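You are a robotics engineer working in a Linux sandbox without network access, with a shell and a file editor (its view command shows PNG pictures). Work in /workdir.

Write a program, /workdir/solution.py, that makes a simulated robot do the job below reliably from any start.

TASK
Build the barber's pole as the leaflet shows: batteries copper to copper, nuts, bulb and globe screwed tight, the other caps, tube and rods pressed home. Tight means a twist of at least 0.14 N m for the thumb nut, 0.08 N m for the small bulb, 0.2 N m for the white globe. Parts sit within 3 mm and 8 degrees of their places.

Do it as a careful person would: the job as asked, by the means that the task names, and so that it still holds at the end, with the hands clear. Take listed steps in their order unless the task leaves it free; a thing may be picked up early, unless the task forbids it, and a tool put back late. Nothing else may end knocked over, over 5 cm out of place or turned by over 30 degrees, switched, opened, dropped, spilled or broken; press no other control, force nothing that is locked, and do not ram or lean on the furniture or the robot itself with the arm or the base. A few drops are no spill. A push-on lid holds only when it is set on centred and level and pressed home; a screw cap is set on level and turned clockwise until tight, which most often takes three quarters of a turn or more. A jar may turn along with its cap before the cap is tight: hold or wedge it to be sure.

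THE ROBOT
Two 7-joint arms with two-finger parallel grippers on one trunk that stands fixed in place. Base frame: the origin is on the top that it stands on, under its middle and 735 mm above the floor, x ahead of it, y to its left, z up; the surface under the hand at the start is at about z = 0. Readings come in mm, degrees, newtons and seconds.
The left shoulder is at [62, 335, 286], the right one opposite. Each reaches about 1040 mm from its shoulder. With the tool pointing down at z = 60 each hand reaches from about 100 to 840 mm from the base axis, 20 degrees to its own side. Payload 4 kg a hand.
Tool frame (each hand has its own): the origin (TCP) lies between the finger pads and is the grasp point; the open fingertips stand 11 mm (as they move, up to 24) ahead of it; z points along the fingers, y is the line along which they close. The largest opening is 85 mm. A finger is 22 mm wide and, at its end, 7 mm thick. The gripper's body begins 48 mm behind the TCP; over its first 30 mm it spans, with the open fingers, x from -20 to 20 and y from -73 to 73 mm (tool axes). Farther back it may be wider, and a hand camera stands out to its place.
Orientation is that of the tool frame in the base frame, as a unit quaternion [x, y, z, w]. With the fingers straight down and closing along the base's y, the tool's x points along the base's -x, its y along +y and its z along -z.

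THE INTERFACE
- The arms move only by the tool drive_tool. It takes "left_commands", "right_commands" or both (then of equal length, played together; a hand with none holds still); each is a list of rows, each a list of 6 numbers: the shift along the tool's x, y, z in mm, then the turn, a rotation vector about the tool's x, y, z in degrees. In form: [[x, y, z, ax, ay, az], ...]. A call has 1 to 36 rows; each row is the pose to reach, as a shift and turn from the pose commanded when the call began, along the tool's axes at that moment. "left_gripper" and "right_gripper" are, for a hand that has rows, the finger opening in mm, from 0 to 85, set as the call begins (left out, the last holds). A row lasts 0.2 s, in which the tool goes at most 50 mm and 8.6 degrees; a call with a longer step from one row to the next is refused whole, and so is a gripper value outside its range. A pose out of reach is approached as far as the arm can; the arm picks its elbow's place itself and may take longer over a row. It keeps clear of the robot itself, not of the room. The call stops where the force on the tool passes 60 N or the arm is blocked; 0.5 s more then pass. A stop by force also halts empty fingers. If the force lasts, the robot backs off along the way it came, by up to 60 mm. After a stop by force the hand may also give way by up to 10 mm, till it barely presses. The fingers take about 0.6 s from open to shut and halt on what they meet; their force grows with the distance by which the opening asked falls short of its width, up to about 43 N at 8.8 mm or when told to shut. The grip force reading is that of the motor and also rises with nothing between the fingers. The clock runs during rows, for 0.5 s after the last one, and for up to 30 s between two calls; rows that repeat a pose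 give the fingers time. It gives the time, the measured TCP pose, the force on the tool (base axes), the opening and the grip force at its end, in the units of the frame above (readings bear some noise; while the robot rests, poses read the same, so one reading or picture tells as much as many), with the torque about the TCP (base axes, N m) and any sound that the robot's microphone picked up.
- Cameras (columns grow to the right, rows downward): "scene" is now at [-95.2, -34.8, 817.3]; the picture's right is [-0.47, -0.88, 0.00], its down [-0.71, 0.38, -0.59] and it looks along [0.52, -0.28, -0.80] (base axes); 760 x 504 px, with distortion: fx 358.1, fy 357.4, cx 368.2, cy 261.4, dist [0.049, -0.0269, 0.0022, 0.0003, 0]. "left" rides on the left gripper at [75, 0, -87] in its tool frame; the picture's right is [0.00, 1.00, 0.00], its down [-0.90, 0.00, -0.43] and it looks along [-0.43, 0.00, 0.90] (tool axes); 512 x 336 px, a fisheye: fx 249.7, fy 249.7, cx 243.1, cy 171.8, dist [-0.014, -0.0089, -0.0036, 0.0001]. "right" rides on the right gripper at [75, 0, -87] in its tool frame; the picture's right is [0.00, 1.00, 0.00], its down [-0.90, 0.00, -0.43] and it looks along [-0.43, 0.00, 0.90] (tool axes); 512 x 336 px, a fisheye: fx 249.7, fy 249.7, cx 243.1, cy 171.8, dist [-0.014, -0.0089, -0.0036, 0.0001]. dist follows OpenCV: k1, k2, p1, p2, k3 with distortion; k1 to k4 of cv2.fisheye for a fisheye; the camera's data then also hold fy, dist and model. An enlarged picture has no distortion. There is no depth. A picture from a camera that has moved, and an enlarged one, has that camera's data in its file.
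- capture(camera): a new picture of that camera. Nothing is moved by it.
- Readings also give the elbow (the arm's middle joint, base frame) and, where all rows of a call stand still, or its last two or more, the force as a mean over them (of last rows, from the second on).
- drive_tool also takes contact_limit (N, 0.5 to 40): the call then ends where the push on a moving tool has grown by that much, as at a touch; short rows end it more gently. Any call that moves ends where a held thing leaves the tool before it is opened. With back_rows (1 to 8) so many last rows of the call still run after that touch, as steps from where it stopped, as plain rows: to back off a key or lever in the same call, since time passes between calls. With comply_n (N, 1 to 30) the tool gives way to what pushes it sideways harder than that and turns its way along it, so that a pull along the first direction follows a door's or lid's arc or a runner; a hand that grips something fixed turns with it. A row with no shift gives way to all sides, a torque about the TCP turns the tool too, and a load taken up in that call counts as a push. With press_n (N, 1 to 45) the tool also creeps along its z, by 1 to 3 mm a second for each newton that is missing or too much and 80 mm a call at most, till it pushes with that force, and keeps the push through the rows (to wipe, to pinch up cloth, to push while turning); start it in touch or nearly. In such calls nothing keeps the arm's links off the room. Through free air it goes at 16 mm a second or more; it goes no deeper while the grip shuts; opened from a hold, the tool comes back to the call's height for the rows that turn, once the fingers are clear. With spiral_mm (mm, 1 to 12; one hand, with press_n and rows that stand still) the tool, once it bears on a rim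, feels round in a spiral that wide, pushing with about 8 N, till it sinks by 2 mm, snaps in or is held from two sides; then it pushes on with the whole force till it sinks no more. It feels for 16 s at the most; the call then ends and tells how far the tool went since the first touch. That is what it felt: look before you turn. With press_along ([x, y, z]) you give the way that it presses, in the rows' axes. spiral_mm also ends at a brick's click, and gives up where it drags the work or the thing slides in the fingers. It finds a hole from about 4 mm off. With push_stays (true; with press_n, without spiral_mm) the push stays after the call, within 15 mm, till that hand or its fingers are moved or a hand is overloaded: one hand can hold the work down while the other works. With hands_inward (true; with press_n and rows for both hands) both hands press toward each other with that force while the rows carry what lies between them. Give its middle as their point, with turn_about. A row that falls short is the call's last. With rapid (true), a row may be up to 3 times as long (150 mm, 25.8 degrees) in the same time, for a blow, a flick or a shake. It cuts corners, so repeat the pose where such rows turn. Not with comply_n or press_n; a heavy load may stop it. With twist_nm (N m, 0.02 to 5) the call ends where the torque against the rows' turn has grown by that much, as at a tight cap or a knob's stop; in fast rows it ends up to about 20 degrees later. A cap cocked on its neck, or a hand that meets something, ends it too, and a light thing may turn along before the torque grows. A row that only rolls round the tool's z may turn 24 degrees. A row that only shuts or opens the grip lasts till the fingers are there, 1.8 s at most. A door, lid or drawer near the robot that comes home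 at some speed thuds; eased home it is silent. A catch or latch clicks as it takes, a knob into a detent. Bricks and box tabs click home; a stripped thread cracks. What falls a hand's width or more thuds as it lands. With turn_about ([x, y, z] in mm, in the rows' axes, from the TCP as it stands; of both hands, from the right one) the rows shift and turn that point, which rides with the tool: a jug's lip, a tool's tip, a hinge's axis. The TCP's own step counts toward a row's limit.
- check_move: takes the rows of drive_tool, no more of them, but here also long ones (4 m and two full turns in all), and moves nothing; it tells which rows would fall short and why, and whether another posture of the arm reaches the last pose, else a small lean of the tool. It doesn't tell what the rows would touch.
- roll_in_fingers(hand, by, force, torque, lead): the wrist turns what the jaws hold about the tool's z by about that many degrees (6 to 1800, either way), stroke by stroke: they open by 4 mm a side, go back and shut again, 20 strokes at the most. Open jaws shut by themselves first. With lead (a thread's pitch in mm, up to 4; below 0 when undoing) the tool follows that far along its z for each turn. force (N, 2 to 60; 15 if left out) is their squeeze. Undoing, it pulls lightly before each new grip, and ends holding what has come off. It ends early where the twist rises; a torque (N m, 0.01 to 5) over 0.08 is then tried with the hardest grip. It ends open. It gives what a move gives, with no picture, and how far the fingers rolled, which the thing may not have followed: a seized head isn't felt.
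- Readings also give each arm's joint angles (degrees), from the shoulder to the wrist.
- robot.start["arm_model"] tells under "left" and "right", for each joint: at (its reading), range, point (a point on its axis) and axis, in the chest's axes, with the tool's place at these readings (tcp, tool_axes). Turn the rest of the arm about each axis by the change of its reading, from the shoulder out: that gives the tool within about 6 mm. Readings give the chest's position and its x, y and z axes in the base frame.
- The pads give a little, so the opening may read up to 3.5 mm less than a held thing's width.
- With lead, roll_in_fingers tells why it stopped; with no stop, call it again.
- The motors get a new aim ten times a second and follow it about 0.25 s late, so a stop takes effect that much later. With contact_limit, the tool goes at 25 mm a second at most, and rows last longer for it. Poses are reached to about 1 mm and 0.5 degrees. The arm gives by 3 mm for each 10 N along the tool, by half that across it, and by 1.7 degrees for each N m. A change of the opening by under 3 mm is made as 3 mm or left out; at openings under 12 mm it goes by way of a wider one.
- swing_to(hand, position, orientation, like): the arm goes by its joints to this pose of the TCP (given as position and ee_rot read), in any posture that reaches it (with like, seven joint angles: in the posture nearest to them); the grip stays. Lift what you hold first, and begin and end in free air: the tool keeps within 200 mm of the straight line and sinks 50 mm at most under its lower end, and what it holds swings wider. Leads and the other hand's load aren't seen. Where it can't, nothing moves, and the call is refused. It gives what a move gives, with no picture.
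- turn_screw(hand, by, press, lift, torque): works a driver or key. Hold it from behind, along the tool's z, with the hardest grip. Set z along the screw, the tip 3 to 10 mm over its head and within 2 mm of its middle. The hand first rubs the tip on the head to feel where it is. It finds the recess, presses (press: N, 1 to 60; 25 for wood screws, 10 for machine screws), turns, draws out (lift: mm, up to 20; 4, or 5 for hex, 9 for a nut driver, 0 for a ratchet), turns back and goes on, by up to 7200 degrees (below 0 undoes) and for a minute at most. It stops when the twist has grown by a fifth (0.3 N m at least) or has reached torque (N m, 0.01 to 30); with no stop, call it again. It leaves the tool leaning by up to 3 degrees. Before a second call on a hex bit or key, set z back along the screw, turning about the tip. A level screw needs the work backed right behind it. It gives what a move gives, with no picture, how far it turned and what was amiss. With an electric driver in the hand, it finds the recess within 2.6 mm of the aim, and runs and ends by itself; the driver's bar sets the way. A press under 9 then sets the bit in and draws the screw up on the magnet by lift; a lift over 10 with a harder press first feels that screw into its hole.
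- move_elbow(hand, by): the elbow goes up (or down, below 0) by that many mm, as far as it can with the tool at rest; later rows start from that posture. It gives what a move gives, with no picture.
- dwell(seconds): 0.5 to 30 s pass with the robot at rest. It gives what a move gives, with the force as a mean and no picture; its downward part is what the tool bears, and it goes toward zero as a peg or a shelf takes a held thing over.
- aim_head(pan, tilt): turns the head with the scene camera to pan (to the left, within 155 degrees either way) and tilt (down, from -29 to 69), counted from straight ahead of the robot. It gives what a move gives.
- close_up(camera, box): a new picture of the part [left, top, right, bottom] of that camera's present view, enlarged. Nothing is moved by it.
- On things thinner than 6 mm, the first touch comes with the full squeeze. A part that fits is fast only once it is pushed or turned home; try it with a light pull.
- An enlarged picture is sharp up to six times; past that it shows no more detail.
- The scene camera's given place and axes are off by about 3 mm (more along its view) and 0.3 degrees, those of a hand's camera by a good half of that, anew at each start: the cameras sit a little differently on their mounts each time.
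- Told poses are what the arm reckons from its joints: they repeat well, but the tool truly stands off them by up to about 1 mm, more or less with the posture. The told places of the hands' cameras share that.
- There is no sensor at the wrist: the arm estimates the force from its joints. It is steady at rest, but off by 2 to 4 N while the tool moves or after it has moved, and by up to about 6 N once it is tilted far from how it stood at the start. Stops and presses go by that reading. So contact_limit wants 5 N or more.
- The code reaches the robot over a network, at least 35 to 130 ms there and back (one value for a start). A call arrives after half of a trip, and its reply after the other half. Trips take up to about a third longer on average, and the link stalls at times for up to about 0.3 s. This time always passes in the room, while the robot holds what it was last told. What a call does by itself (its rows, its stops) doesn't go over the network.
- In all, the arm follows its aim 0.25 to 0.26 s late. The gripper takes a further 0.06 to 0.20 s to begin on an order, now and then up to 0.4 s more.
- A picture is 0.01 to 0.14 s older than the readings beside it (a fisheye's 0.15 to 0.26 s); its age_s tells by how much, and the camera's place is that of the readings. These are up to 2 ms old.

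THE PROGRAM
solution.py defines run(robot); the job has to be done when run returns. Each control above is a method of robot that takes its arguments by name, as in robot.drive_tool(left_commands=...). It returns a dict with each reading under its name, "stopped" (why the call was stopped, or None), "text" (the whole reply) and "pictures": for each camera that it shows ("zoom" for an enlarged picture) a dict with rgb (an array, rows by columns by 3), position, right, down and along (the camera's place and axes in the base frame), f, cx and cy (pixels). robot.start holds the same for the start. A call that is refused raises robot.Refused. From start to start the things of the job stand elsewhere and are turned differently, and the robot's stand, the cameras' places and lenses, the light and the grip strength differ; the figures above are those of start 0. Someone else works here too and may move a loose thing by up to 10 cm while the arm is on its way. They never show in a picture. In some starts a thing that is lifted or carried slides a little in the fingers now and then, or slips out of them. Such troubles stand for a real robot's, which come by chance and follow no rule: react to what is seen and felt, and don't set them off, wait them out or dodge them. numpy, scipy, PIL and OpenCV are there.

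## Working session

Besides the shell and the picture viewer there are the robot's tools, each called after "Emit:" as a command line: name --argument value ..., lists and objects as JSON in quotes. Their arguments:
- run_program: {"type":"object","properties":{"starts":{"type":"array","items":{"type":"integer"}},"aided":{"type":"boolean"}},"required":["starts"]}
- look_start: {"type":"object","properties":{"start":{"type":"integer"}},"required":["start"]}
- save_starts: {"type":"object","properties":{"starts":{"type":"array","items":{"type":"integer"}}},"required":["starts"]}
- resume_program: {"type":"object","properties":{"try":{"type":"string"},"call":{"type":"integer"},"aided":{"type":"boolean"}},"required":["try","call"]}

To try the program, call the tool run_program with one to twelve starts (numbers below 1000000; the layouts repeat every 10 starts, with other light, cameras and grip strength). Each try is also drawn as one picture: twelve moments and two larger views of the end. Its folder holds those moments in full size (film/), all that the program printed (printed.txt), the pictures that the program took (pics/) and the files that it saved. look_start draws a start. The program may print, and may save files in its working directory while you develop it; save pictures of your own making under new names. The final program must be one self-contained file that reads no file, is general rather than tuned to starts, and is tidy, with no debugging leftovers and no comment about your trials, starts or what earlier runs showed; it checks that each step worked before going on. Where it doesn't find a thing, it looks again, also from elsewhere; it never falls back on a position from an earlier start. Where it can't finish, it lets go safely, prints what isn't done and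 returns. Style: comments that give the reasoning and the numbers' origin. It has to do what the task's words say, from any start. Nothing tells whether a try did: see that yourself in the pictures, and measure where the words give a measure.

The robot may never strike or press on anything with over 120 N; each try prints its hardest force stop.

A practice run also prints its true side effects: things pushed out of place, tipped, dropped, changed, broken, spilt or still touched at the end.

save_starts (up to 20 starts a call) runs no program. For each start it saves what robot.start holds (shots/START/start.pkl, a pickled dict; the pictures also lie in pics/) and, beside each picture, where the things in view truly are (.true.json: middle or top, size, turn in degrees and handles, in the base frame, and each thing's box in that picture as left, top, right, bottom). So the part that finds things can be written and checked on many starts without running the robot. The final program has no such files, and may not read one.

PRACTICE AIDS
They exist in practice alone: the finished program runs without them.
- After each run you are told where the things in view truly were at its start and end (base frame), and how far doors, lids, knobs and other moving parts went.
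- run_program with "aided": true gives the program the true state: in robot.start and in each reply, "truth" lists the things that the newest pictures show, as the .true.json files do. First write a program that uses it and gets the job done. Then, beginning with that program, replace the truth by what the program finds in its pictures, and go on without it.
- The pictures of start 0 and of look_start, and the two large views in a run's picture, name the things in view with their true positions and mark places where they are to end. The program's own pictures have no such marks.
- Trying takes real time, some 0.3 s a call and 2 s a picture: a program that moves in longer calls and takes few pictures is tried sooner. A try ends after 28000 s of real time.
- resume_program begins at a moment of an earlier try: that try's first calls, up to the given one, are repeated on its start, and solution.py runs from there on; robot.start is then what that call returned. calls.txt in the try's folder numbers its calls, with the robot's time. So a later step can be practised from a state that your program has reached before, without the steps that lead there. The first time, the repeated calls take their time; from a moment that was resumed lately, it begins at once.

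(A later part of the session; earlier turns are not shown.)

```bash
cd /workdir; cat src/e_vision.py src/f_eyes.py
```

```text
# ----------------------------------------------------------------------------- seeing

# Colours as ranges of: brightness, red over green, blue over green.  All are logarithms,
# counted from the table's wood in the same picture, which takes out exposure and tint.
COLOURS = {
    "wood": ((-0.45, 0.35), (-0.08, 0.10), (-0.14, 0.10)),
    "dark": ((-9.0, -0.25), (-0.50, -0.05), (0.15, 0.75)),
    "hole": ((-9.0, -0.25), (-9.0, 9.0), (-9.0, 9.0)),
    "white": ((0.12, 9.0), (-0.45, -0.10), (0.13, 0.70)),
    "grey": ((-0.9, 9.0), (-0.55, -0.07), (0.13, 0.80)),
    "steel": ((-0.8, 9.0), (-0.40, 0.0), (0.09, 0.60)),
    "glass": ((-0.5, 0.4), (-0.30, 0.03), (0.02, 0.50)),
    "red": ((-9.0, 0.30), (0.18, 9.0), (0.15, 9.0)),
    "blue": ((-9.0, 0.35), (-9.0, -0.28), (0.55, 9.0)),
    "copper": ((-1.2, 0.55), (0.13, 1.0), (-1.2, 0.10)),
    "brass": ((-0.9, 9.0), (-0.30, 0.22), (-9.0, -0.13)),
    "yellow": ((0.15, 9.0), (-0.35, -0.09), (-0.45, 0.13)),
    "gleam": ((0.2, 9.0), (-0.35, -0.08), (-0.45, 0.27)),
}


def sample(image, uv):
    uv = np.asarray(uv, np.float32)
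    flat = uv.reshape(-1, uv.shape[-2], 2)
    values = cv2.remap(image, flat[..., 0], flat[..., 1], cv2.INTER_LINEAR, borderMode=cv2.BORDER_REPLICATE)
    return values.reshape(uv.shape[:-1] + image.shape[2:])


class View:
    """An enlarged picture, and where it was taken from."""

    def __init__(self, picture, tool, mount, opening):
        self.camera = tool @ mount
        self.focal, self.centre = picture["f"], np.array([picture["cx"], picture["cy"]])
        self.size = np.array(picture["rgb"].shape[1::-1])
        self.tool, self.opening = tool, opening
        self.rgb = picture["rgb"]
        rgb = cv2.GaussianBlur(picture["rgb"].astype(np.float32), (0, 0), 0.8)
        logs = np.log(rgb + 4)
        tones = np.dstack([logs[..., 1], logs[..., 0] - logs[..., 1], logs[..., 2] - logs[..., 1]])
        wood = tones[(abs(tones[..., 1] - 0.26) < 0.13) & (abs(tones[..., 2] + 0.44) < 0.16) & (logs[..., 1] > 4.2)]
        # With no table in the picture, take the wood as it usually comes out.
        self.tones = tones - (np.median(wood, axis=0) if len(wood) > 8000 else np.float32([4.95, 0.25, -0.41]))
        self.shades = np.log(rgb + 40)      # even grain in light and dark places
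        around = cv2.GaussianBlur(rgb, (0, 0), 6) + 40      # a logarithm would push edges to their dark side
        self.slopes = [cv2.Sobel(rgb, -1, *order, ksize=3) / 8 / around for order in ((1, 0), (0, 1))]

    @property
    def eye(self):
        return self.camera[:3, 3]

    def project(self, points, camera=None):
        local = carry(inv(self.camera if camera is None else camera), points)
        return self.centre + self.focal * local[..., :2] / np.maximum(local[..., 2:], 1)

    def holds(self, uv):
        return np.all((uv > 3) & (uv < self.size - 4), axis=-1)

    def pixel(self, point):
        """The size of a pixel at this point."""
        return carry(inv(self.camera), point)[2] / self.focal

    def fingers(self, frame):
        """The two fingers as blocks in the given frame: 22 mm wide, and thick toward their roots."""
        tool = inv(frame) @ self.tool
        return [Block((-12, self.opening / 2 + 0.6, -60), (12, self.opening / 2 + 16, tip_reach(self.opening) + 1),
                      tool @ turn(z=side)) for side in (0, 180)]

    def is_colour(self, names, uv):
        """How surely these pixels have one of the named colours (0 to 1)."""
        tones = sample(self.tones, uv)
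        inside = [np.minimum(tones - low, high - tones).min(axis=-1)
                  for low, high in (np.float32(COLOURS[name]).T for name in names.split())]
        return np.clip(np.max(inside, axis=0) / 0.08 + 0.5, 0, 1)

    def scan(self, points, directions, reach):
        """Looks across each expected edge, in half pixels up to reach to either side.  Gives the
        points' pixels, the directions across, the steps, and how steep and how clear an edge is there."""
        uv = self.project(points)
        along = self.project(points + 0.1 * directions) - uv
        along /= np.linalg.norm(along, axis=1)[:, None] + 1e-9
        across = along[:, ::-1] * [1, -1]
        steps = np.arange(-math.ceil(reach) - 0.5, math.ceil(reach) + 0.6, 0.5)
        line = uv[:, None] + across[:, None] * steps[:, None]
        gx, gy = (sample(slope, line) for slope in self.slopes)
        steep, askew = (np.linalg.norm(gx * d[:, None, :1] + gy * d[:, None, 1:], axis=2)
                        for d in np.float32([across, along]))
        edge = np.maximum(steep - 1.5 * askew, 0) * self.holds(line)
        edge[:, [0, -1]] = 0
        edge[:, 1:-1] *= (steep[:, 1:-1] >= steep[:, :-2]) & (steep[:, 1:-1] > steep[:, 2:])
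        return uv, across, steps, steep, edge ** 2 / (edge ** 2 + FAINT ** 2)

    def trace(self, points, directions, reach):
        """The nearest clear edge to each expected one: its pixel, the direction across it, and
        how clear it is (0 to 1)."""
        uv, across, steps, steep, clear = self.scan(points, directions, reach)
        best = np.argmax((clear * steep ** 0.25 * np.exp(-(steps / reach) ** 2))[:, 1:-1], axis=1) + 1
        row = np.arange(len(uv))
        a, b, c = (steep[row, best + k] for k in (-1, 0, 1))
        offset = steps[best] + 0.25 * np.clip((a - c) / np.minimum(a - 2 * b + c, -1e-9), -1, 1)
        return uv + across * offset[:, None], across, clear[row, best]


FAINT = 0.012       # change of shade per pixel at which an edge counts half: twice the grain


def moving(x=0.0, y=0.0, z=0.0, ax=0.0, ay=0.0, az=0.0):
    return shift(x, y, z) @ turn(ax, ay, az)


def misses(view, points, traced, camera=None):
    """How many pixels the points lie off their traced edges, weighted by how clear those are."""
    uv, across, clear = traced
    return np.sum((view.project(points, camera) - uv) * across, axis=1) * clear


def consensus(evidence, gains):
    """The motion, each of its shares from -1 to 1, that brings most points onto edges.  evidence
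    has a row of cells for each point; gains tell by how many cells a full share moves the point.
    The range is halved again and again, and the most promising boxes are kept."""
    rows, middle = np.arange(len(evidence)), evidence.shape[1] // 2
    corners = np.array(list(itertools.product((-1, 1), repeat=gains.shape[1])), np.float32)
    boxes, half, slack = np.zeros_like(corners[:1]), 1.0, 1
    while slack:
        half /= 2
        boxes = (boxes[:, None] + half * corners).reshape(-1, gains.shape[1])
        slack = int(half * np.median(abs(gains).sum(axis=1)))
        cells = np.clip(boxes @ np.float32(gains.T) + middle + 0.5, 0, 2 * middle).astype(int)
        promise = cv2.dilate(evidence, np.ones((1, 2 * slack + 1), np.uint8))[rows, cells].sum(axis=1)
        boxes = boxes[np.argsort(-promise)[:2400 // len(corners)]]
    return boxes[0]


def fit(view, bodies, pose, frame=None, screens=(), **free):
    """Moves the bodies from pose till their edges lie on the picture's.  free tells how far they
    may go along and about each axis of the frame (their own, if none is given), as in x=2, az=5.
    Returns the pose and the share of the edges that the picture bears out."""
    frame = pose if frame is None else frame
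    inward, limits = inv(frame) @ pose, np.array(list(free.values()), float)

    def moved(shares):
        return frame @ moving(**dict(zip(free, shares * limits))) @ inward

    def edges(at):
        points, directions = seen_edges(bodies, carry(inv(at), view.eye), max(4 * pixel, 0.8),
                                        list(screens) + view.fingers(at))
        return points, directions @ at[:3, :3].T

    pixel = view.pixel(carry(pose, bodies[0].middle))
    blur = max(0.8, 0.25 / pixel)       # in pixels: the shapes are right to about 0.25 mm
    points, directions = edges(pose)
    uv = view.project(carry(pose, points))
    if view.holds(uv).sum() < 12:
        return pose, 0.0
    flows = np.array([(view.project(carry(moved(step), points)) - view.project(carry(moved(-step), points))) / 2
                      for step in np.eye(len(free))])
    _, across, _, _, clear = view.scan(carry(pose, points), directions, np.linalg.norm(flows, axis=2).sum(axis=0).max() + 3)
    evidence = np.minimum(cv2.GaussianBlur(np.float32(clear), (0, 1), 2 * blur) * 5 * blur, 1)
    shares = consensus(evidence, 2 * (flows * across).sum(axis=2).T)

    points, directions = edges(moved(shares))
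    if len(points) < 12:
        return pose, 0.0
    for span in (2.5 * blur, 2 * blur):
        traced = view.trace(carry(moved(shares), points), directions, span)
        shares = least_squares(lambda s: np.r_[misses(view, carry(moved(s), points), traced), 0.3 * (s - shares) * limits],
                               np.float64(shares), loss="soft_l1", f_scale=0.6 * blur, max_nfev=5).x
    uv = view.project(carry(moved(shares), points))
    found, _, clear = view.trace(carry(moved(shares), points), directions, 2.5 * blur)
    borne = np.sum(clear * np.exp(-0.5 * (np.linalg.norm(found - uv, axis=1) / (1.3 * blur)) ** 2))
    return moved(shares), float(borne / max(view.holds(uv).sum(), 0.7 * len(points)))


def colour_match(view, part, pose):
    """How well the worst of the part's coloured patches shows at this pose (0 to 1)."""
    return min((float(view.is_colour(name, view.project(carry(pose, points))).mean())
                for name, points in part.patches), default=1.0)


def rough_places(view, part, centre, radius, count, rest):
    """Likely poses of a standing part near centre, best first.  The picture is laid flat at the
    height of the part's outline, and the outline and its colours are slid over it."""
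    level = part.level - part.rest + rest
    cell = max(view.pixel([*centre, level]), radius / 200, 0.5)
    rim = math.ceil((part.radius + 14) / cell)       # room for the patches of wood round it
    ticks = np.arange(-math.ceil(radius / cell) - rim, math.ceil(radius / cell) + rim + 1) * cell
    x, y = np.meshgrid(centre[0] + ticks, centre[1] + ticks)
    uv = view.project(np.dstack([x, y, np.full_like(x, level)]))
    inside = view.holds(uv)
    flat = sample(cv2.GaussianBlur(view.shades, (0, 0), 0.4 * cell / view.pixel([*centre, level])), uv)
    gx, gy = (cv2.Sobel(flat, -1, *order, ksize=3) / 8 for order in ((1, 0), (0, 1)))
    # Twice the edges' angle, so that light-to-dark and dark-to-light count alike.
    weight = cv2.erode(np.float32(inside), None) / ((gx * gx + gy * gy).sum(axis=2) + (1.5 * FAINT) ** 2)
    layers = {name: view.is_colour(name, uv) * inside for name, _ in part.patches}
    layers.update(cos=(gx * gx - gy * gy).sum(axis=2) * weight, sin=2 * (gx * gy).sum(axis=2) * weight)
    layers = {name: cv2.GaussianBlur(np.float32(layer), (0, 0), 0.7) for name, layer in layers.items()}

    def gather(name, points, weights):
        kernel = np.zeros((2 * rim + 1, 2 * rim + 1), np.float32)
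        cells = np.round(points[:, :2] / cell).astype(int) + rim
        np.add.at(kernel, (cells[:, 1], cells[:, 0]), weights / len(points))
        return cv2.matchTemplate(layers[name], kernel, cv2.TM_CCORR)

    points, directions = part.outline
    yaws = [0] if part.round else np.arange(0, part.period, 6)
    scores = []
    for yaw in yaws:
        angle = 2 * (np.arctan2(directions[:, 1], directions[:, 0]) + math.radians(yaw + 90))
        turned = carry(turn(z=yaw), points)
        score = gather("cos", turned, np.cos(angle)) + gather("sin", turned, np.sin(angle))
        for name, patch in part.patches:
            score = score * (0.2 + 0.8 * gather(name, carry(turn(z=yaw), patch), 1))
        scores.append(score)
    best, places = np.max(scores, axis=0), []
    for _ in range(count):
        row, column = np.unravel_index(np.argmax(best), best.shape)
        if best[row, column] < 0.08:
            break
        yaw = yaws[np.argmax([score[row, column] for score in scores])]
        places.append(upright(x[0, column + rim], y[row + rim, 0], rest, yaw))
        cv2.circle(best, (int(column), int(row)), int(max(0.6 * part.radius, 8) / cell), 0, -1)
    return places


def best_yaw(view, part, pose):
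    """Turns a round part till what stands on it lies on edges in the picture."""
    pixel = view.pixel(pose[:3, 3])
    points, directions = seen_edges(part.bodies[1:], np.array([0, 0, view.eye[2] - pose[2, 3]]), 3)
    tries = [pose @ turn(z=yaw) for yaw in np.arange(0, part.period, 1.5)]
    return max(tries, key=lambda T: view.trace(carry(T, points), directions @ T[:3, :3].T, 1 / pixel)[2].sum())


def search(view, part, centre, radius, count=4, rest=None):
    """Where the part may stand within radius of centre: (score from 0 to 1, pose), best first."""
    found = []
    for pose in rough_places(view, part, centre, radius, count, part.rest if rest is None else rest):
        if part.round:
            pose, score = fit(view, part.bodies[:1], pose, x=2.5, y=2.5)
        if part.round and part.period:
            pose = best_yaw(view, part, pose)
        if part.period:
            pose, score = fit(view, part.bodies, pose, x=2 if part.round else 4, y=2 if part.round else 4, az=3 if part.round else 7)
        found.append((score * (0.25 + 0.75 * colour_match(view, part, pose)), pose))
    return sorted(found, key=lambda entry: -entry[0])


def fit_mount(views, bodies, pose):
    """Where the camera truly sits on the hand, and where the bodies stand, from views all round.
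    A view is good to 0.2 mm sideways, 0.5 mm in depth and 0.07 degrees, and the camera sits
    within about 1.3 mm and 0.17 degrees of its place on each axis."""
    def unpack(values):
        return CAMERA @ moving(*values[:6]), pose @ upright(*values[6:8], 0, values[8])

    def residuals(values):
        mount, placed = unpack(values)
        offs = [inv(placed) @ tool @ mount @ local for tool, local in seen]
        return np.r_[np.ravel([[*T[:3, 3] / (0.2, 0.2, 0.5), yaw_of(T) / 0.07] for T in offs]), values[:3] / 1.3, values[3:6] / 0.17]

    values = np.zeros(9)
    for reach in (6, 1.5):
        (mount, placed), seen = unpack(values), []
        for view in views:
            view.camera = view.tool @ mount
            found, score = fit(view, bodies, placed, x=reach, y=reach, z=reach, az=reach / 3)
            if score > 0.3:
                seen.append((view.tool, inv(view.camera) @ found))
        if len(seen) < 0.7 * len(views):
            raise Trouble("the foot does not show well enough to measure the camera by")
        values = least_squares(residuals, values, loss="soft_l1", f_scale=2).x
        log(' mount fit', len(seen), 'rms %.2f' % np.sqrt(np.mean(residuals(values) ** 2)))
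    return unpack(values)

class Eyes:
    """The right hand's camera."""

    def __init__(self, arm):
        self.arm = arm
        self.lens = arm.robot.start["pictures"]["right"]
        self.mount = CAMERA     # its pose in the tool's frame
        self.offsets = []

    def picture(self, point, half):
        """An enlargement that shows half mm to either side of the point."""
        x, y, z = carry(inv(self.arm.pose @ CAMERA), point)
        # The fisheye's pixels go by the angle from its axis; its distortion is too small to matter here.
        aside = math.hypot(x, y) + 1e-9
        u, v = np.array([self.lens["cx"], self.lens["cy"]]) + self.lens["f"] * math.atan2(aside, z) / aside * np.array([x, y])
        w = max(self.lens["f"] * math.atan2(half, math.hypot(aside, z)), 30)
        rows, columns = self.lens["rgb"].shape[:2]
        u, v = np.clip(u, w / 2, columns - w / 2), np.clip(v, w / 2, rows - w / 2)
        box = [max(u - w, 0), max(v - w, 0), min(u + w, columns - 1), min(v + w, rows - 1)]
        picture = self.arm.robot.close_up(camera="right", box=[int(round(edge)) for edge in box])["pictures"]["zoom"]
        return View(picture, self.tool_at(picture), self.mount, self.arm.opening)

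    def tool_at(self, picture):
        """The tool's pose at a picture.  The camera's told axes have a digit more than the tool's,
        but stand off them by a fixed turn in the base frame, which no error of its mount can stand
        for: the mean over all pictures takes that out."""
        tool = self.arm.pose
        axes = np.c_[picture["right"], picture["down"], picture["along"]] @ CAMERA[:3, :3].T
        self.offsets.append(Rotation.from_matrix(axes @ tool[:3, :3].T).as_rotvec(degrees=True))
        tool[:3, :3] = turn(*(self.offsets[-1] - np.mean(self.offsets, axis=0)))[:3, :3] @ tool[:3, :3]
        return tool
```

```bash
cd /workdir; cat src/g_room.py src/h_find.py
```

```text
# ----------------------------------------------------------------------------- keeping clear

class Thing:
    """One part of the kit and where it is.  In the hand, held is its pose in the tool's frame,
    and seen is that pose as the camera had it when the part was taken."""

    def __init__(self, part, pose):
        self.part, self.pose = part, pose
        self.seated = self.built = False        # let go in its place; found right there
        self.held = self.seen = None
        self.laid = yaw_of(pose)

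    def __str__(self):
        return "the " + self.part.name


# The robot's own column and the feet of its arms, measured in pictures.
OWN_BODY = np.vstack([body.surface(14) for body in (
    post(56, 0, 60), Block((-95, -33, 60), (73, 33, 110)), post(19, 0, 600).moved(shift(-5, 0, 100) @ turn(y=-7)),
    post(60, 0, 300, *SHOULDER[:2]), post(60, 0, 300, SHOULDER[0], -SHOULDER[1]))])


def hand_boxes(opening, free=0.0):
    """The hand in the tool's frame, as pairs of corners, measured in pictures of it.  What lies
    between the fingers counts as hand, but for the width that is left free."""
    half, tip = opening / 2, tip_reach(opening)
    fingers = [((-11, free / 2, -50), (11, half + 13, tip)), ((-17, free / 2, -50), (17, half + 36, tip - 35))]
    return fingers + [((x0, -y1, z0), (x1, -y0, z1)) for (x0, y0, z0), (x1, y1, z1) in fingers] + [
        ((-20, -half / 2 - 54, -110), (20, half / 2 + 54, -30)),                # the fingers' links
        ((-54, -44, -330), (44, 44, -70)),                                      # body and wrist
        ((40, -20, -125), (102, 20, -72)), ((40, -48, -190), (88, 48, -115))]   # camera


def clearance(poses, boxes, points):
    """The least gap between the points and the boxes of a tool that takes these poses, up to 40 mm."""
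    least = 40.0
    for pose in poses:
        x, y, z = np.float32(carry(inv(pose), points).T)
        for (x0, y0, z0), (x1, y1, z1) in boxes:
            near = (z < z1 + least) & (z > z0 - least) & (x < x1 + least) & (x > x0 - least)
            if near.any():
                beyond = [np.maximum(np.maximum(low - v[near], v[near] - high), 0)
                          for v, low, high in ((x, x0, x1), (y, y0, y1), (z, z0, z1))]
                least = min(least, math.sqrt(sum(b * b for b in beyond).min()))
    return least


def at_height(pose, z):
    """The tool moved along its own axis to this height."""
    return pose @ shift(z=(z - pose[2, 3]) / pose[2, 2])


def backed(pose, z):
    return at_height(pose, max(z, pose[2, 3]))


class Lost(Trouble):
    """The part has left the fingers."""


class Mover:
    """Takes the hand, and what it carries, about the table."""

    OVER_HOLDERS = 50.0     # the wooden holders are not looked for: the tallest is 34 mm high

    def __init__(self, robot):
        self.arm = Arm(robot)
        self.things = []

    def built(self, part=None):
        return [thing for thing in self.things if thing.built and part in (None, thing.part)]

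    @property
    def carried(self):
        return next((thing for thing in self.things if thing.held is not None), None)

    def obstacles(self, *but):
        return np.vstack([OWN_BODY] + [carry(thing.pose, thing.part.cloud) for thing in self.things
                                       if thing.held is None and thing not in but])

    def gap(self, poses, opening, points):
        """The clearance of the hand and of what it carries."""
        least, thing = clearance(poses, hand_boxes(opening), points), self.carried
        if thing:
            least = min(least, clearance([pose @ thing.held for pose in poses], [thing.part.box], points))
        return least

    def after(self, stopped):
        """Keeps track of what is carried."""
        thing = self.carried
        if thing:
            thing.pose = self.arm.pose @ thing.held
            if self.arm.opening < HOLDS[thing.part].width - 5 or "left the tool" in (stopped or ""):
                thing.held = None
                raise Lost(f"{thing} slipped out of the fingers")
        return stopped

    def move(self, *goals, **options):
        """Goes through the goals, and once more to the last if the arm has ended beside it."""
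        for way in (goals, goals[-1:]):
            stopped = self.after(self.arm.go(*way, **options))
            if stopped and "contact_limit" not in options:
                raise Trouble("the arm was stopped: " + stopped)
            if stopped or np.linalg.norm((goals[-1] - self.arm.pose)[:3, 3]) < 4:
                return stopped
            log('SHORT', (self.arm.pose - goals[-1])[:3, 3].round(1), snd(self.arm))
        raise Trouble("the arm fell short of its goal")

    def route(self, corners, goal, opening, points, dearest):
        """Cuts the level way through the corners into stretches, and raises each till it has 16 mm
        to everything (less near its ends, if those have less).  Returns what it costs by length and
        height, and its poses; nothing, if it costs more than dearest."""
        stations, bends, lowest = corners[:1], [], corners[0][2, 3]
        for corner in corners[1:]:
            stations = stations + line(stations[-1], corner, 40)
            bends.append(len(stations) - 1)
        first, last = (self.gap([pose], opening, points) - 0.5 for pose in (self.arm.aim, goal))
        heights, cost = [], 0.0
        for here, there in zip(stations, stations[1:]):
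            enough = min(16, max(first, 10) + apart(here, stations[0]) / 4, max(last, 3) + apart(there, stations[-1]) / 4)
            for z in lowest + np.arange(0, 400, 15):
                price = (apart(here, there) + 1) * (z - lowest + 100)
                if cost + price > dearest:
                    return None
                stretch = line(at_height(here, z), at_height(there, z), 14)
                if reachable(stretch[-1], 0) and self.gap(stretch, opening, points) >= enough:
                    break
            else:
                return None
            heights.append(z)
            cost += price
        if self.carried:        # one hill only
            heights = np.minimum(np.maximum.accumulate(heights), np.maximum.accumulate(heights[::-1])[::-1])
        else:
            heights = [max(heights)] * len(heights)
        return cost, [at_height(station, z) for k, (station, before, beyond)
                      in enumerate(zip(stations, [None, *heights], [*heights, None])) if before != beyond or k in bends
                      for z in dict.fromkeys((before, beyond)) if z is not None]

    def travel(self, goal, grip=None):
        """Back along the tool, across, and in.  A part is carried low, and round what is tall rather
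        than over it, so that it has no far way to fall."""
        start, points, thing = self.arm.aim, self.obstacles(), self.carried
        opening = max(self.arm.opening, grip or 0)
        lowest = self.OVER_HOLDERS + (carry(thing.held, thing.part.cloud)[:, 2].max() if thing else tip_reach(opening))
        if not thing or apart(start, goal) < 30:
            lowest = max(lowest, min(start[2, 3], goal[2, 3]))
        first, last = at_height(start, lowest), at_height(goal, lowest)
        best = self.route([first, last], goal, opening, points, math.inf)
        if not best or thing and max(pose[2, 3] for pose in best[1]) > max(start[2, 3], goal[2, 3]) + 60:
            for end, azimuth in itertools.product([last] if best else [last, first], range(0, 360, 45)):
                beside = shift(*carry(turn(z=azimuth), [110, 0, 0])) @ end
                if reachable(beside):
                    best = self.route([first, beside, last], goal, opening, points, best[0] if best else math.inf) or best
        if not best:
            raise Trouble("the hand finds no free way")
        way = best[1]
        if way[0][2, 3] < start[2, 3] and not thing:
            way[0] = start      # an empty hand comes down on a slope
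        if way[0][2, 3] > start[2, 3] + 5 and grip:
            self.move(way.pop(0))
        log('  travel', int(start[2, 3]), [int(T[2, 3]) for T in way], int(goal[2, 3]))
        self.move(*way, goal, grip=grip, settle=True)


# ----------------------------------------------------------------------------- finding things

def nearest(pose, part, yaw):
    """Of the poses in which the part looks as it does in this one, that nearest to the yaw."""
    return pose @ turn(z=yaw - yaw_of(pose) - wrap(yaw - yaw_of(pose), part.period)) if part.period else pose


class Finder(Mover):
    """Finds the parts with the right hand's camera."""

    # Two arcs round the shoulder (radius, bearing, the tool's lean) cover all that the arm reaches
    # of the table: from 540 mm up, a picture shows 270 mm to either side.
    SURVEY = [(560, bearing, 25.5) for bearing in (-20, 5, 30, 55, 80)] + [(290, bearing, 15) for bearing in (80, 45, 10)]

    def __init__(self, robot):
        super().__init__(robot)
        self.eyes = Eyes(self.arm)

    def survey_pose(self, radius, azimuth, lean):
        return camera_at(np.r_[SHOULDER[:2], 0] + carry(turn(z=azimuth), [radius, 0, 540]), azimuth + 180, lean)

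    def survey(self, turned):
        views = []
        for radius, azimuth, lean in self.SURVEY:
            self.travel(self.survey_pose(radius, azimuth + turned, lean), grip=85)
            views.append(self.eyes.picture(carry(self.arm.pose @ CAMERA, [0, 0, 500]), 266))
        return views

    def is_free(self, part, pose, *but):
        """Whether no known thing stands there."""
        return all(apart(pose, thing.pose) > 0.75 * (part.radius + thing.part.radius)
                   for thing in self.things if thing not in but)

    def sightings(self, views, parts):
        """(score, part, pose), best first.  What a second picture bears out counts for more."""
        found = []
        for part in set(parts):
            seen = [(score, pose, view) for view in views for score, pose in
                    search(view, part, view.eye[:2], 0.6 * (view.eye[2] - part.level) + 10, KIT[part] + 2)]
            for score, pose, view in seen:
                second = max((s for s, other, where in seen if where is not view and apart(pose, other) < 7), default=0)
                found.append((score + 0.4 * second, part, pose))
        return sorted((entry for entry in found if entry[0] > 0.3), key=lambda entry: -entry[0])

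    def take_stock(self):
        """Finds the whole kit, in up to three rounds from different places."""
        wanted = [part for part, count in KIT.items() for _ in range(count)]
        for turned in (0, 12, -7):
            for score, part, pose in self.sightings(self.survey(turned), wanted):
                if part in wanted and self.is_free(part, pose):
                    wanted.remove(part)
                    self.things.append(Thing(part, pose))
                    log('stock %.2f' % score, part.name, pose[:2, 3].round(), round(yaw_of(pose)))
            if not wanted:
                return
        raise Trouble("not found: " + ", ".join(part.name for part in wanted))

    def hover(self, point, distance, yaw):
        """Takes the camera straight over the point, at about this distance and yaw."""
        grip = 50 if self.arm.opening < 30 and not self.carried else None       # shut fingers block the view
        points = self.obstacles()
        options = sorted(itertools.product(range(0, 240, 30), (0, 12, -12, 25), range(-180, 180, 15)),
                         key=lambda option: option[0] + 2 * abs(option[1]) + abs(option[2]) / 2)
        for higher, lean, turned in options:
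            pose = camera_at(point + [0, 0, distance + higher], yaw + turned, lean)
            if reachable(pose) and self.gap([pose], grip or self.arm.opening, points) > 20:
                return self.travel(pose, grip=grip)
        raise Trouble("the camera cannot get over a place")

    def screens(self, frame, *but):
        """The bodies of what is built or carried, in the given frame.  The tube hides nothing."""
        return [body.moved(inv(frame) @ thing.pose) for thing in self.things
                if (thing.built or thing.held is not None) and thing.part is not TUBE and thing not in but
                for body in thing.part.bodies]

    def look_closely(self, part, pose, yaw):
        """The part's pose if it stands within 18 mm of this one, else None."""
        point = np.r_[pose[:2, 3], part.level]
        self.hover(point, 175 + part.radius, yaw)
        found = search(self.eyes.picture(point, part.radius + 22), part, pose[:2, 3], 18)
        log(' close look', part.name, [(round(s, 2), T[:2, 3].round(1).tolist(), round(yaw_of(T), 1)) for s, T in found[:2]])
        return found[0][1] if found and found[0][0] > 0.35 else None

    def places(self, thing, yaw):
        """Where to look for a thing: where it was, then round there, then all over the table."""
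        yield thing.pose
        for turned in (None, 0, 12):
            if turned is None:
                self.hover(np.r_[thing.pose[:2, 3], thing.part.level], 340, yaw)
                views = [self.eyes.picture(np.r_[thing.pose[:2, 3], thing.part.level], 170)]
            else:
                views = self.survey(turned)
            tried = []
            for score, part, pose in self.sightings(views, [thing.part]):
                if len(tried) < 2 and self.is_free(part, pose, thing) and all(apart(pose, T) > 18 for T in tried):
                    tried.append(pose)
                    yield pose

    def locate(self, thing, yaw):
        for place in self.places(thing, yaw):
            pose = self.look_closely(thing.part, place, yaw)
            if pose is not None and self.is_free(thing.part, pose, thing):
                thing.pose = nearest(pose, thing.part, thing.laid)
                return
        raise Trouble(f"{thing} is nowhere to be seen")

    def calibrate(self, foot):
        """The camera sits some 2 mm and 0.2 degrees off its place on the hand, and the fits are
        tighter than that.  Looks from all round the foot show the error, two heights tell a shift
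        from a tilt, and with the camera instead of the tool over the foot a turn shows too."""
        ahead = bearing(foot.pose @ DOWN) + 170
        self.locate(foot, ahead - 120)
        middle, points, views = carry(foot.pose, [0, 0, FLOOR_Z]), self.obstacles(), []
        for yaw, height, aside in ((-120, 120, 75), (-120, 120, 0), (-120, 240, 0), (-40, 120, 75), (0, 120, 0),
                                   (0, 240, 0), (40, 120, 75), (120, 120, 75), (120, 120, 0), (120, 240, 0)):
            pose = upright(*middle, ahead + yaw) @ shift(aside, 0, height) @ DOWN
            while self.gap([pose], self.arm.opening, points) < 20:
                pose = shift(z=15) @ pose
            self.travel(pose)
            views.append(self.eyes.picture(middle, 110))
        self.eyes.mount, foot.pose = fit_mount(views, FOOT.bodies, foot.pose)
        log('mount', (inv(CAMERA)@self.eyes.mount)[:3, 3].round(2), rotvec(inv(CAMERA)@self.eyes.mount).round(2), foot.pose[:2, 3].round(2), round(yaw_of(foot.pose), 2))

    def base_of(self, seat):
        """The largest part of the work that shows from over the seat."""
        return (self.built(seat.support) if seat.support is COVER else self.built(PLATE) or self.built(COVER) or self.built(FOOT))[0]

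    def sight(self, seat, yaw):
        """Measures the work from straight over the seat, as each step may nudge it: first the whole
        of it by its largest part, then the seat by its own marks.  Returns the seat's pose."""
        support, base = self.built(seat.support)[0], self.base_of(seat)
        top = max(thing.pose[2, 3] + thing.part.height for thing in self.built())
        for attempt in range(3):
            point = carry(support.pose @ seat.place, [0, 0, seat.rim])
            self.hover(point, max(190, top + 130 - point[2]) + 40 * attempt, yaw + 30 * attempt)
            eye, middle = (self.arm.pose @ CAMERA)[2, 3], carry(base.pose, [0, 0, base.part.level])
            view = self.eyes.picture(middle, max(base.part.radius + 12, 0.36 * (eye - middle[2]) * (seat.part is PLATE)))
            pose, score = fit(view, base.part.bodies, base.pose, screens=self.screens(base.pose, base), x=5, y=5, az=4)
            log(' sight %.2f' % score, (pose - base.pose)[:2, 3].round(1), '%.1f' % wrap(yaw_of(pose) - yaw_of(base.pose)))
            if score < 0.2:
                pose = self.find_work(base, yaw)
            change = pose @ inv(base.pose)
            for thing in self.built():
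                thing.pose = change @ thing.pose
            if score < 0.2:
                continue
            if not seat.marks:
                return support.pose @ seat.place
            screens = [] if seat.part is PLATE else self.screens(support.pose, support)
            at = support.pose @ seat.place
            pose, score = fit(view, seat.marks, support.pose, frame=at, screens=screens, x=3, y=3,
                              **({"az": 3} if seat.part in (COVER, PLATE) else {}))
            log(' marks %.2f' % score, (pose @ seat.place - at)[:2, 3].round(1), '%.1f' % wrap(yaw_of(pose) - yaw_of(at)))
            if score > 0.25:
                return pose @ seat.place
        raise Trouble(f"the place of the {seat.part.name} does not show")

    def find_work(self, base, yaw):
        """The pose of the work's largest part, if someone has pushed the work aside."""
        point = carry(base.pose, [0, 0, base.part.level])
        self.hover(point, 400, yaw)
        found = search(self.eyes.picture(point, 200), base.part, point[:2], 130, rest=base.pose[2, 3])
        log(' find work', [(round(s, 2), T[:2, 3].round(1).tolist(), round(yaw_of(T), 1)) for s, T in found[:2]])
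        return nearest(found[0][1], base.part, yaw_of(base.pose)) if found and found[0][0] > 0.2 else base.pose
```

```bash
cd /workdir; cat src/i_build.py; cat x/full.py; cat dev/xlib.py
```

```text
# ----------------------------------------------------------------------------- building

# Where a part is tried, from its measured place: the tightest fit takes it from 0.7 mm off.
PECKS = [(radius * math.cos(a), radius * math.sin(a)) for radius, count in ((0, 1), (1.2, 6), (2.4, 10))
         for a in np.linspace(0, 2 * np.pi, count, endpoint=False)]


class Builder(Finder):
    """Takes each part and puts it in its place."""

    # ---- taking

    def plan(self, thing, goal):
        """The best pair of tool poses: one that takes the thing, and one that has it at the goal."""
        part, hold = thing.part, HOLDS[thing.part]
        points, boxes = self.obstacles(thing), hand_boxes(hold.open, hold.width) + hand_boxes(hold.width, hold.width)
        anyway = range(0, 360, 10)
        goals = [goal @ turn(z=yaw) for yaw in anyway] if part.period == 0 else [goal]
        roll, best = wrist_roll(self.arm.aim), (math.inf, None, None)

        def cost(pose, rise):
            if not (reachable(pose) and reachable(shift(z=rise) @ pose)):
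                return math.inf
            lowest = min(carry(pose, [[x, 0, tip_reach(hold.width)] for x in (-11, 11)])[:, 2])
            gap = clearance([pose, shift(z=26) @ pose], boxes, points[points[:, 2] > lowest - 1])
            return 100 / (gap + 0.1) ** 2 + 150 / (gap + 5) + (wrist_roll(pose) / 90) ** 2

        def blind(pose):        # the camera has to see a rod's lower end, so it stays outside the tube
            return part is ROD and pose[:2, 0] @ (goal - self.built(COVER)[0].pose)[:2, 3] < 0

        for lean in (0, 8, -8, 16, -16, 24, -24, 32, -32):
            if best[0] < 3 * abs(lean):
                break
            # Leaning lowers one corner of the fingertips, which are 22 mm wide.
            tips = shift(z=hold.tips + 11 * abs(math.sin(math.radians(lean))))
            tool = DOWN @ turn(y=lean) @ shift(x=-hold.aside, z=-tip_reach(hold.width))
            puts = None
            for grip in (tips @ turn(z=yaw) @ tool for yaw in hold.yaws or anyway):
                if puts is None or part.period:
                    puts = [(cost(at @ grip, 40), at @ grip) for at in goals if not blind(at @ grip)]
                taking, first = cost(thing.pose @ grip, 100), wrist_roll(thing.pose @ grip)
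                for putting, put in puts:
                    total = taking + putting + 3 * abs(lean) + (abs(first - roll) + abs(wrist_roll(put) - first)) / 30
                    if total < best[0]:
                        best = total, thing.pose @ grip, put
        if best[0] > 400:
            raise Trouble(f"the hand cannot get at {thing}")
        log(' plan %.0f' % best[0], 'lean %.0f' % np.linalg.norm(tilt_and_yaw(best[1])[0]), 'rolls %.0f %.0f' % (wrist_roll(best[1]), wrist_roll(best[2])))
        return best[1:]

    def take(self, thing, goal):
        """Picks the thing up.  Returns the goal, turned as suits the grip if the part is round."""
        arm, part, hold = self.arm, thing.part, HOLDS[thing.part]
        self.locate(thing, tilt_and_yaw(self.plan(thing, goal)[0])[1])
        grasp, put = self.plan(thing, goal)
        self.travel(backed(grasp, grasp[2, 3] + part.height - hold.tips + 18), grip=hold.open)
        view = self.eyes.picture(carry(thing.pose, [0, 0, part.level - part.rest]), min(part.radius + 16, 70))
        pose, score = fit(view, part.bodies, thing.pose, frame=level(arm.pose), y=2, z=4)
        log(' still there %.2f' % score, (pose - thing.pose)[:3, 3].round(1))
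        if score < 0.3:
            raise Trouble(f"{thing} is no longer where it was")
        if self.move(grasp, step=8, contact_limit=8) and arm.pose[2, 3] > grasp[2, 3] + 2.5:
            raise Trouble(f"the fingers met something on their way down to {thing}")
        if abs(arm.fingers(hold.shut) - hold.width) > 3.5:
            log('NOHOLD', arm.opening, arm.now['right_gripper_force'], snd(arm))
            raise Trouble(f"the fingers did not get hold of {thing}")
        held = inv(arm.pose) @ thing.pose
        # The fingers bring the part's axis into the plane midway between them.
        x, y, z = carry(held, [0, 0, hold.tips + 8])
        thing.held = shift(x, 0, z) @ turn(x=math.degrees(math.atan(held[1, 2] / held[2, 2]))) @ shift(-x, -y, -z) @ held
        goal = put @ inv(grasp) @ thing.pose
        thing.seen = self.in_hand(thing, thing.held, 4)[0]
        self.move(shift(z=hold.draw + 15) @ arm.aim, step=20)
        return goal

    def in_hand(self, thing, guess, reach):
        """The thing's pose in the tool's frame as the camera has it, and the fit's score.  Only
        sideways and up or down is it free: the camera cannot tell its distance as finely."""
        tool, part = self.arm.pose, thing.part
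        bodies, height = (ROD_TOP, 160) if part is ROD else (part.bodies, HOLDS[part].tips + 8)
        view = self.eyes.picture(carry(tool @ guess, [0, 0, height]), min(part.radius + 16, 70) + reach - 4)
        pose, score = fit(view, bodies, tool @ guess, frame=level(tool), y=1.5, z=reach)
        log(' in hand %.2f' % score, (inv(tool) @ pose - thing.held)[:3, 3].round(1), 'w', self.arm.opening)
        return inv(tool) @ pose, score

    def mind_slide(self, thing):
        """Compares the thing in the hand with how it looked when taken, which cancels the errors of
        shape and camera; a change under 1.2 mm is noise."""
        seen, score = self.in_hand(thing, thing.seen, 9)
        x, _, z = (seen - thing.seen)[:3, 3]
        if score > 0.35 and math.hypot(x, z) > 1.2:
            log(' SLID', round(x, 1), round(z, 1))
            thing.held, thing.seen = shift(x, 0, z) @ thing.held, seen

    # ---- putting

    def over(self, thing, goal):
        """How high the thing in the hand still stands over its goal."""
        return (self.arm.pose @ thing.held)[2, 3] - goal[2, 3]

    def steer(self, rod, seat, goal):
        """A rod pivots in the fingers, and half a degree puts its end beside the socket.  From
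        14 mm up, its end shows well against the socket's dark bore.  Returns the socket's pose."""
        arm, grip = self.arm, HOLDS[ROD].tips + 12
        for _ in range(4):
            tool = arm.pose
            view = self.eyes.picture(carry(goal, [0, 0, seat.rim]), 25)
            pose = tool @ rod.held
            goal, clear = fit(view, [post(8.3, 0, 9.5, bore=5.2)], goal, x=4, y=4,
                              screens=[post(5.8, 0, 160).moved(inv(goal) @ pose)])
            # The near edge of the bore looks like the rod's end: search short of it first.
            tries = [fit(view, [post(5, 0, 6)], tool @ shift(x=x) @ rod.held, frame=tool, screens=[post(5.8, 5, 160)], x=reach, y=3)
                     for x, reach in ((-2.5, 5.5), (6, 3))]
            end, score = tries[0] if tries[0][1] > 0.4 else max(tries, key=lambda entry: entry[1])
            x, y, _ = (inv(pose) @ end)[:3, 3]
            log(' steer %.2f %.2f' % (clear, score), (inv(tool) @ end - rod.held)[:2, 3].round(1), (end - goal)[:2, 3].round(1))
            if min(clear, score) < 0.25:
                raise Trouble("the rod's end or its socket does not show")
            rod.held = rod.held @ shift(z=grip) @ turn(math.degrees(y / grip), math.degrees(-x / grip)) @ shift(z=-grip)
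            arm.aim = tool
            if apart(end, goal) < 2 and math.hypot(x, y) < 1.5:
                break
            self.move(shift(z=seat.rim + 14) @ goal @ inv(rod.held), settle=True)
        return goal

    def press(self, force, rows=6, **options):
        return self.after(self.arm.play([self.arm.aim] * rows, press_n=force,
                                        press_along=(-self.arm.aim[2, :3]).tolist(), **options))

    def check_work(self, seat):
        """Looks past the part in the hand whether the work still stands where it was measured."""
        base = self.base_of(seat)
        view = self.eyes.picture(carry(base.pose, [0, 0, base.part.level]), base.part.radius + 12)
        pose, score = fit(view, base.part.bodies, base.pose, screens=self.screens(base.pose, base), x=5, y=5)
        log(' work %.2f' % score, (pose - base.pose)[:2, 3].round(1))
        return pose, score

    def set_on(self, thing, seat, goal):
        """Brings the thing over its goal and lowers it till it bears there.  If it comes to stand on
        the rim, it feels its way in; where that would bend the work or shift the thing in the
        fingers, it is set down again in rings round the place instead.  Returns the goal."""
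        self.travel(shift(z=seat.clear + 14) @ goal @ inv(thing.held))
        self.mind_slide(thing)
        self.check_work(seat)
        for x, y in PECKS[:3 if seat.feels else 5 if thing.part is ROD else None]:
            if thing.part is ROD:
                if self.over(thing, goal) < seat.rim + 10:
                    self.move(shift(z=seat.rim + 14) @ goal @ inv(thing.held), step=15, settle=True)
                goal = self.steer(thing, seat, goal)
                x, y = x / 2, y / 2
            tool = goal @ shift(x, y) @ inv(thing.held)
            if self.over(thing, goal) > seat.clear + 8 > seat.rim + 8:
                self.move(shift(z=seat.clear + 5) @ tool, shift(z=seat.rim + 5) @ tool, step=5, contact_limit=8)
            elif self.over(thing, goal) > seat.rim + 8:
                self.move(shift(z=seat.rim + 5) @ tool)
            else:
                self.move(shift(z=seat.rim + 4 - self.over(thing, goal)) @ self.arm.aim, shift(z=seat.rim + 4) @ tool)
            self.move(shift(z=seat.rests - 2.5) @ tool, step=2, contact_limit=6)
            rep(self.arm, thing.held, goal, 'touch')
            for _ in range(2 * seat.feels):
                if self.over(thing, goal) > seat.rests + 2.5:
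                    self.press(10, rows=3, spiral_mm=4)
                    rep(self.arm, thing.held, goal, 'spiral')
            if self.over(thing, goal) < seat.rests + 2.5:
                return goal
            self.ease()
        raise Trouble(f"{thing} does not go into its place")

    def push_home(self, thing, goal):
        """Push fits take up to 24 N, and the force reads up to 6 N off."""
        for force in (16, 24, 32):
            if "snap" not in self.arm.heard:
                self.press(force)
                rep(self.arm, thing.held, goal, 'press%d' % force)
        if "snap" not in self.arm.heard:
            raise Trouble(f"{thing} does not snap in")

    def ease(self):
        """After a push the arm's aim lies deeper than the tool, by some 0.4 mm for each newton."""
        for _ in range(2):
            if self.arm.force[2] > 6:
                self.arm.play([shift(z=0.4 * (self.arm.force[2] - 1)) @ self.arm.aim])
                self.arm.aim = self.arm.pose

    def let_go(self, thing):
        self.ease()
        rep(self.arm, thing.held, thing.pose, 'eased')
        thing.pose, thing.held = self.arm.pose @ thing.held, None
        self.arm.fingers(HOLDS[thing.part].width + 9)

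    def press_on(self, thing, spot, yaw):
        """Pushes down on a spot of a built thing with the end of one of the shut fingers."""
        arm = self.arm
        tool = upright(*carry(thing.pose, spot), yaw) @ DOWN @ shift(0, 3.5, -tip_reach(0))
        self.travel(shift(z=12) @ tool, grip=0)
        self.move(shift(z=-3) @ tool, step=3, contact_limit=6)
        rep(arm, inv(tool) @ thing.pose, thing.pose, 'on')
        for force in (18, 26):
            before = arm.heard.count("snap")
            self.press(force, rows=4)
            rep(arm, inv(tool) @ thing.pose, thing.pose, 'again%d' % force)
            if arm.heard.count("snap") > before:
                break
        self.move(shift(z=25) @ tool, step=10)

    def press_rods(self):
        cover = self.built(COVER)[0]
        for rod in self.built(ROD):
            x, y = (rod.pose - cover.pose)[:2, 3]
            yaws = [math.degrees(math.atan2(y, x)) + side for side in (90, -90)]
            yaw = min(yaws, key=lambda yaw: abs(wrist_roll(upright(*rod.pose[:3, 3], yaw) @ DOWN)))
            rep.name = 'rod'
            self.press_on(rod, [0, 0, ROD.height], yaw)

    def free_rolls(self, tool, thing):
        """The widest range of the wrist's roll in which the hand touches nothing round this pose."""
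        hold, points = HOLDS[thing.part], self.obstacles(thing)
        points = points[points[:, 2] > tool[2, 3] - tip_reach(hold.width)]
        boxes, rolls = hand_boxes(hold.width + 9, hold.width), range(-140, 141, 10)
        clear = [clearance([tool @ turn(z=wrist_roll(tool) - roll)], boxes, points) > 4 for roll in rolls]
        runs = [[roll for roll, _ in run] for free, run in itertools.groupby(zip(rolls, clear), lambda pair: pair[1]) if free]
        widest = max(runs, key=len, default=[0])
        if len(widest) < 5:
            raise Trouble(f"there is no room to turn {thing}")
        return widest[0], widest[-1]

    def screw(self, thing, seat, afresh):
        """Turns the thing down from where it rests on its thread, till it is tight."""
        arm, hold = self.arm, HOLDS[thing.part]
        pitch, turns, twist = seat.thread
        tool = upright(*thing.pose[:3, 3]) @ shift(z=hold.tips + seat.rests * afresh) @ DOWN @ shift(z=-tip_reach(hold.width))
        low, high = self.free_rolls(tool, thing)
        log(' rolls', low, high)
        self.move(tool @ turn(z=wrist_roll(tool) - wrist_roll(arm.aim)), grip=hold.width + 9)
        place = tool[:3, 3]
        if afresh and turns > 3:    # long strokes with a hard grip are quick, but too rough for the top of the pole
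            quick = (turns - 0.3) * 360
            strokes = math.ceil(quick / (high - low))
            for _ in range(strokes):
                arm.roll(wrist_roll(arm.pose) - (low + high + quick / strokes) / 2, place, grip=hold.width + 9)
                arm.roll(quick / strokes, place, grip=hold.shut, pitch=pitch)
                place = place - [0, 0, pitch * quick / strokes / 360]
            rep(arm, inv(tool) @ thing.pose, thing.pose, 'turned')
            arm.fingers(hold.width + 9)
        arm.roll(wrist_roll(arm.pose) - min(high, (low + high) / 2 + 60), place)
        for _ in range(4):
            stopped = arm.call("roll_in_fingers", hand="right", by=330, force=12, torque=twist, lead=pitch)
            zoomtruth(self, thing)
            rep(arm, inv(tool) @ thing.pose, thing.pose, 'roll t%.0f' % arm.now['clock'])
            # A rub can raise the twist once.  Tight is what then hardly turns on, but for the give of the pads.
            if stopped and "torque" in stopped and arm.now["fingers rolled"] < 25:
                return
        raise Trouble(f"{thing} does not come tight")

    def inspect(self, thing):
        """Draws back, and looks whether the thing sits at its goal."""
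        arm, part, goal = self.arm, thing.part, thing.pose
        self.move(backed(arm.aim, goal[2, 3] + part.height + 45), settle=True)
        view = self.eyes.picture(carry(goal, [0, 0, max(part.height - 20, part.height / 2)]), part.radius + 20)
        pose, score = fit(view, part.bodies, goal, frame=level(arm.pose), screens=self.screens(goal, thing), y=2, z=9)
        log(' inspect %.2f' % score, (pose - goal)[:3, 3].round(1), tru(arm, rep.name, goal), arm.heard.replace('None', '').split())

    def mount(self, thing, seat):
        arm, support = self.arm, self.built(seat.support)[0]
        afresh = not thing.seated
        if afresh:
            if self.carried:
                yaw = yaw_of(thing.pose)
                goal = self.sight(seat, tilt_and_yaw(arm.aim)[1])
                goal = nearest(goal, thing.part, yaw) if thing.part.period else upright(*goal[:3, 3], yaw)
            else:
                rough = nearest(support.pose @ seat.place, thing.part, thing.laid)
                goal = self.sight(seat, tilt_and_yaw(self.plan(thing, rough)[1])[1])
                goal = self.take(thing, nearest(goal, thing.part, thing.laid))
            arm.heard = ""
            goal = self.set_on(thing, seat, goal)
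            if seat.snaps:
                self.push_home(thing, goal)
            self.let_go(thing)
            thing.pose, thing.seated = goal, True
        if seat.thread:
            self.screw(thing, seat, afresh)
        self.inspect(thing)
        thing.built = True
        if thing.part is PLATE and "pop" in arm.heard:
            self.press_rods()

    def step(self, seat):
        thing = next(thing for thing in self.things if thing.part is seat.part and not thing.built)
        rep.name = NAMES[thing.part]
        for attempt in range(3):
            if self.arm.now["clock"] > 1200 or attempt and thing.seated: break
            log('==', SEATS.index(seat), thing, '#%d t%.0f' % (self.arm.robot.n, self.arm.now['clock']))
            try:
                return self.mount(thing, seat)
            except Trouble as trouble:
                log('TROUBLE', trouble, thing.pose[:3, 3].round(), tru(self.arm, rep.name, thing.pose))
                print(trouble)
                self.ease()
                if not self.carried:
                    self.arm.fingers(HOLDS[thing.part].open + 6)
                    if not thing.seated:
                        thing.pose = upright(*thing.pose[:2, 3], thing.part.rest, yaw_of(thing.pose))
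                self.arm.go(shift(z=seat.clear + 15 if self.carried else 40) @ self.arm.aim, step=20)
        raise Trouble(f"{thing} could not be put in its place")

    def get_ready(self):
        arm = self.arm
        arm.park_left()
        arm.go(backed(arm.aim, 400))
        arm.swing(self.survey_pose(*self.SURVEY[0]))
        self.take_stock()
        foot, cover = (next(thing for thing in self.things if thing.part is part) for part in (FOOT, COVER))
        foot.laid, foot.built = cover.laid, True        # the foot is the same both ways round
        self.calibrate(foot)
def run(robot):
    b=Builder(Counted(robot))
    try:
        b.get_ready()
        for seat in SEATS:
            try: b.step(seat)
            except Trouble as x:
                thing=next(t for t in b.things if t.part is seat.part and not t.built)
                if not thing.seated: raise
                log('SKIP',x); thing.built=True
        b.move(shift(z=60)@b.arm.aim)
        log('DONE', b.arm.now['clock'])
    except Trouble as x:
        print('trouble',x); log('GAVE UP',x)


import pickle, json, time
class Counted:
    def __init__(s, robot): s._r=robot; s.n=0; s.start=robot.start; s.Refused=robot.Refused
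    def __getattr__(s, k):
        f=getattr(s._r,k)
        def g(**kw):
            r=f(**kw); s.n+=1; return r
        return g
def keep(v,name):
    pickle.dump(dict(position=v.told[:3,3], right=v.told[:3,0], down=v.told[:3,1], along=v.told[:3,2], f=v.focal, cx=v.centre[0], cy=v.centre[1], rgb=v.rgb),open(name+'.pkl','wb'))
LOG=open('log.txt','w')
def log(*a): print(*a,file=LOG,flush=True)
def tru(a,name,near=None):
    ts=[t for t in a.now.get('truth',[]) if name in t['name']]
    if near is not None: ts=sorted(ts,key=lambda t:np.hypot(t['centre'][0]-near[0,3],t['centre'][1]-near[1,3]))[:1]
    return ' '.join('T(%d %d z%d y%d t%d)'%(*t['centre'][:2],t['foot_top_z'][0],t['yaw'],t['tilt']) for t in ts)
def snd(a): return [l for l in a.now['text'].split('\n') if not l.startswith(('left_','right_','chest','head','clock','right joints','left joints'))]
NAMES={KNOB:'switch cap',DISC:'disc',DRUM:'drum',TUBE:'tube',ROD:'rod',PLATE:'crown',HOLDER:'holder',BULB:'bulb',GLOBE:'globe',FINIAL:'finial',SIGN:'sign',NUT:'nut',COVER:'cover',MOTOR:'motor',BATTERY:'battery'}
def rep(a,held,goal,label):
    n=a.now; s=' | '.join(s.replace('the right tool went since the first touch','went').replace('(right hand)','')[:64] for s in snd(a) if 'changed by as much' not in s)
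    log(' ',label,'#%d'%a.robot.n,(a.pose@held-goal)[:3,3].round(1),'F%.0f'%n['right_contact_force'][2],tru(a,rep.name,goal),s)
rep.name='zz'

def zoomtruth(b,thing):
    if thing.part is NUT: return
    r=b.arm.robot.close_up(camera='right',box=[215,150,275,215])
    log('    Z',' '.join('%s(%d %d z%d y%d t%d)'%(t['name'].split()[-1],*t['centre'][:2],t['foot_top_z'][0],t['yaw'],t['tilt']) for t in r.get('truth',[])), '|', ' '.join('%s(y%d t%d)'%(t['name'].split()[-1],t['yaw'],t['tilt']) for t in b.arm.now.get('truth',[]) if 'rod' in t['name'] or 'tube' in t['name']))
```

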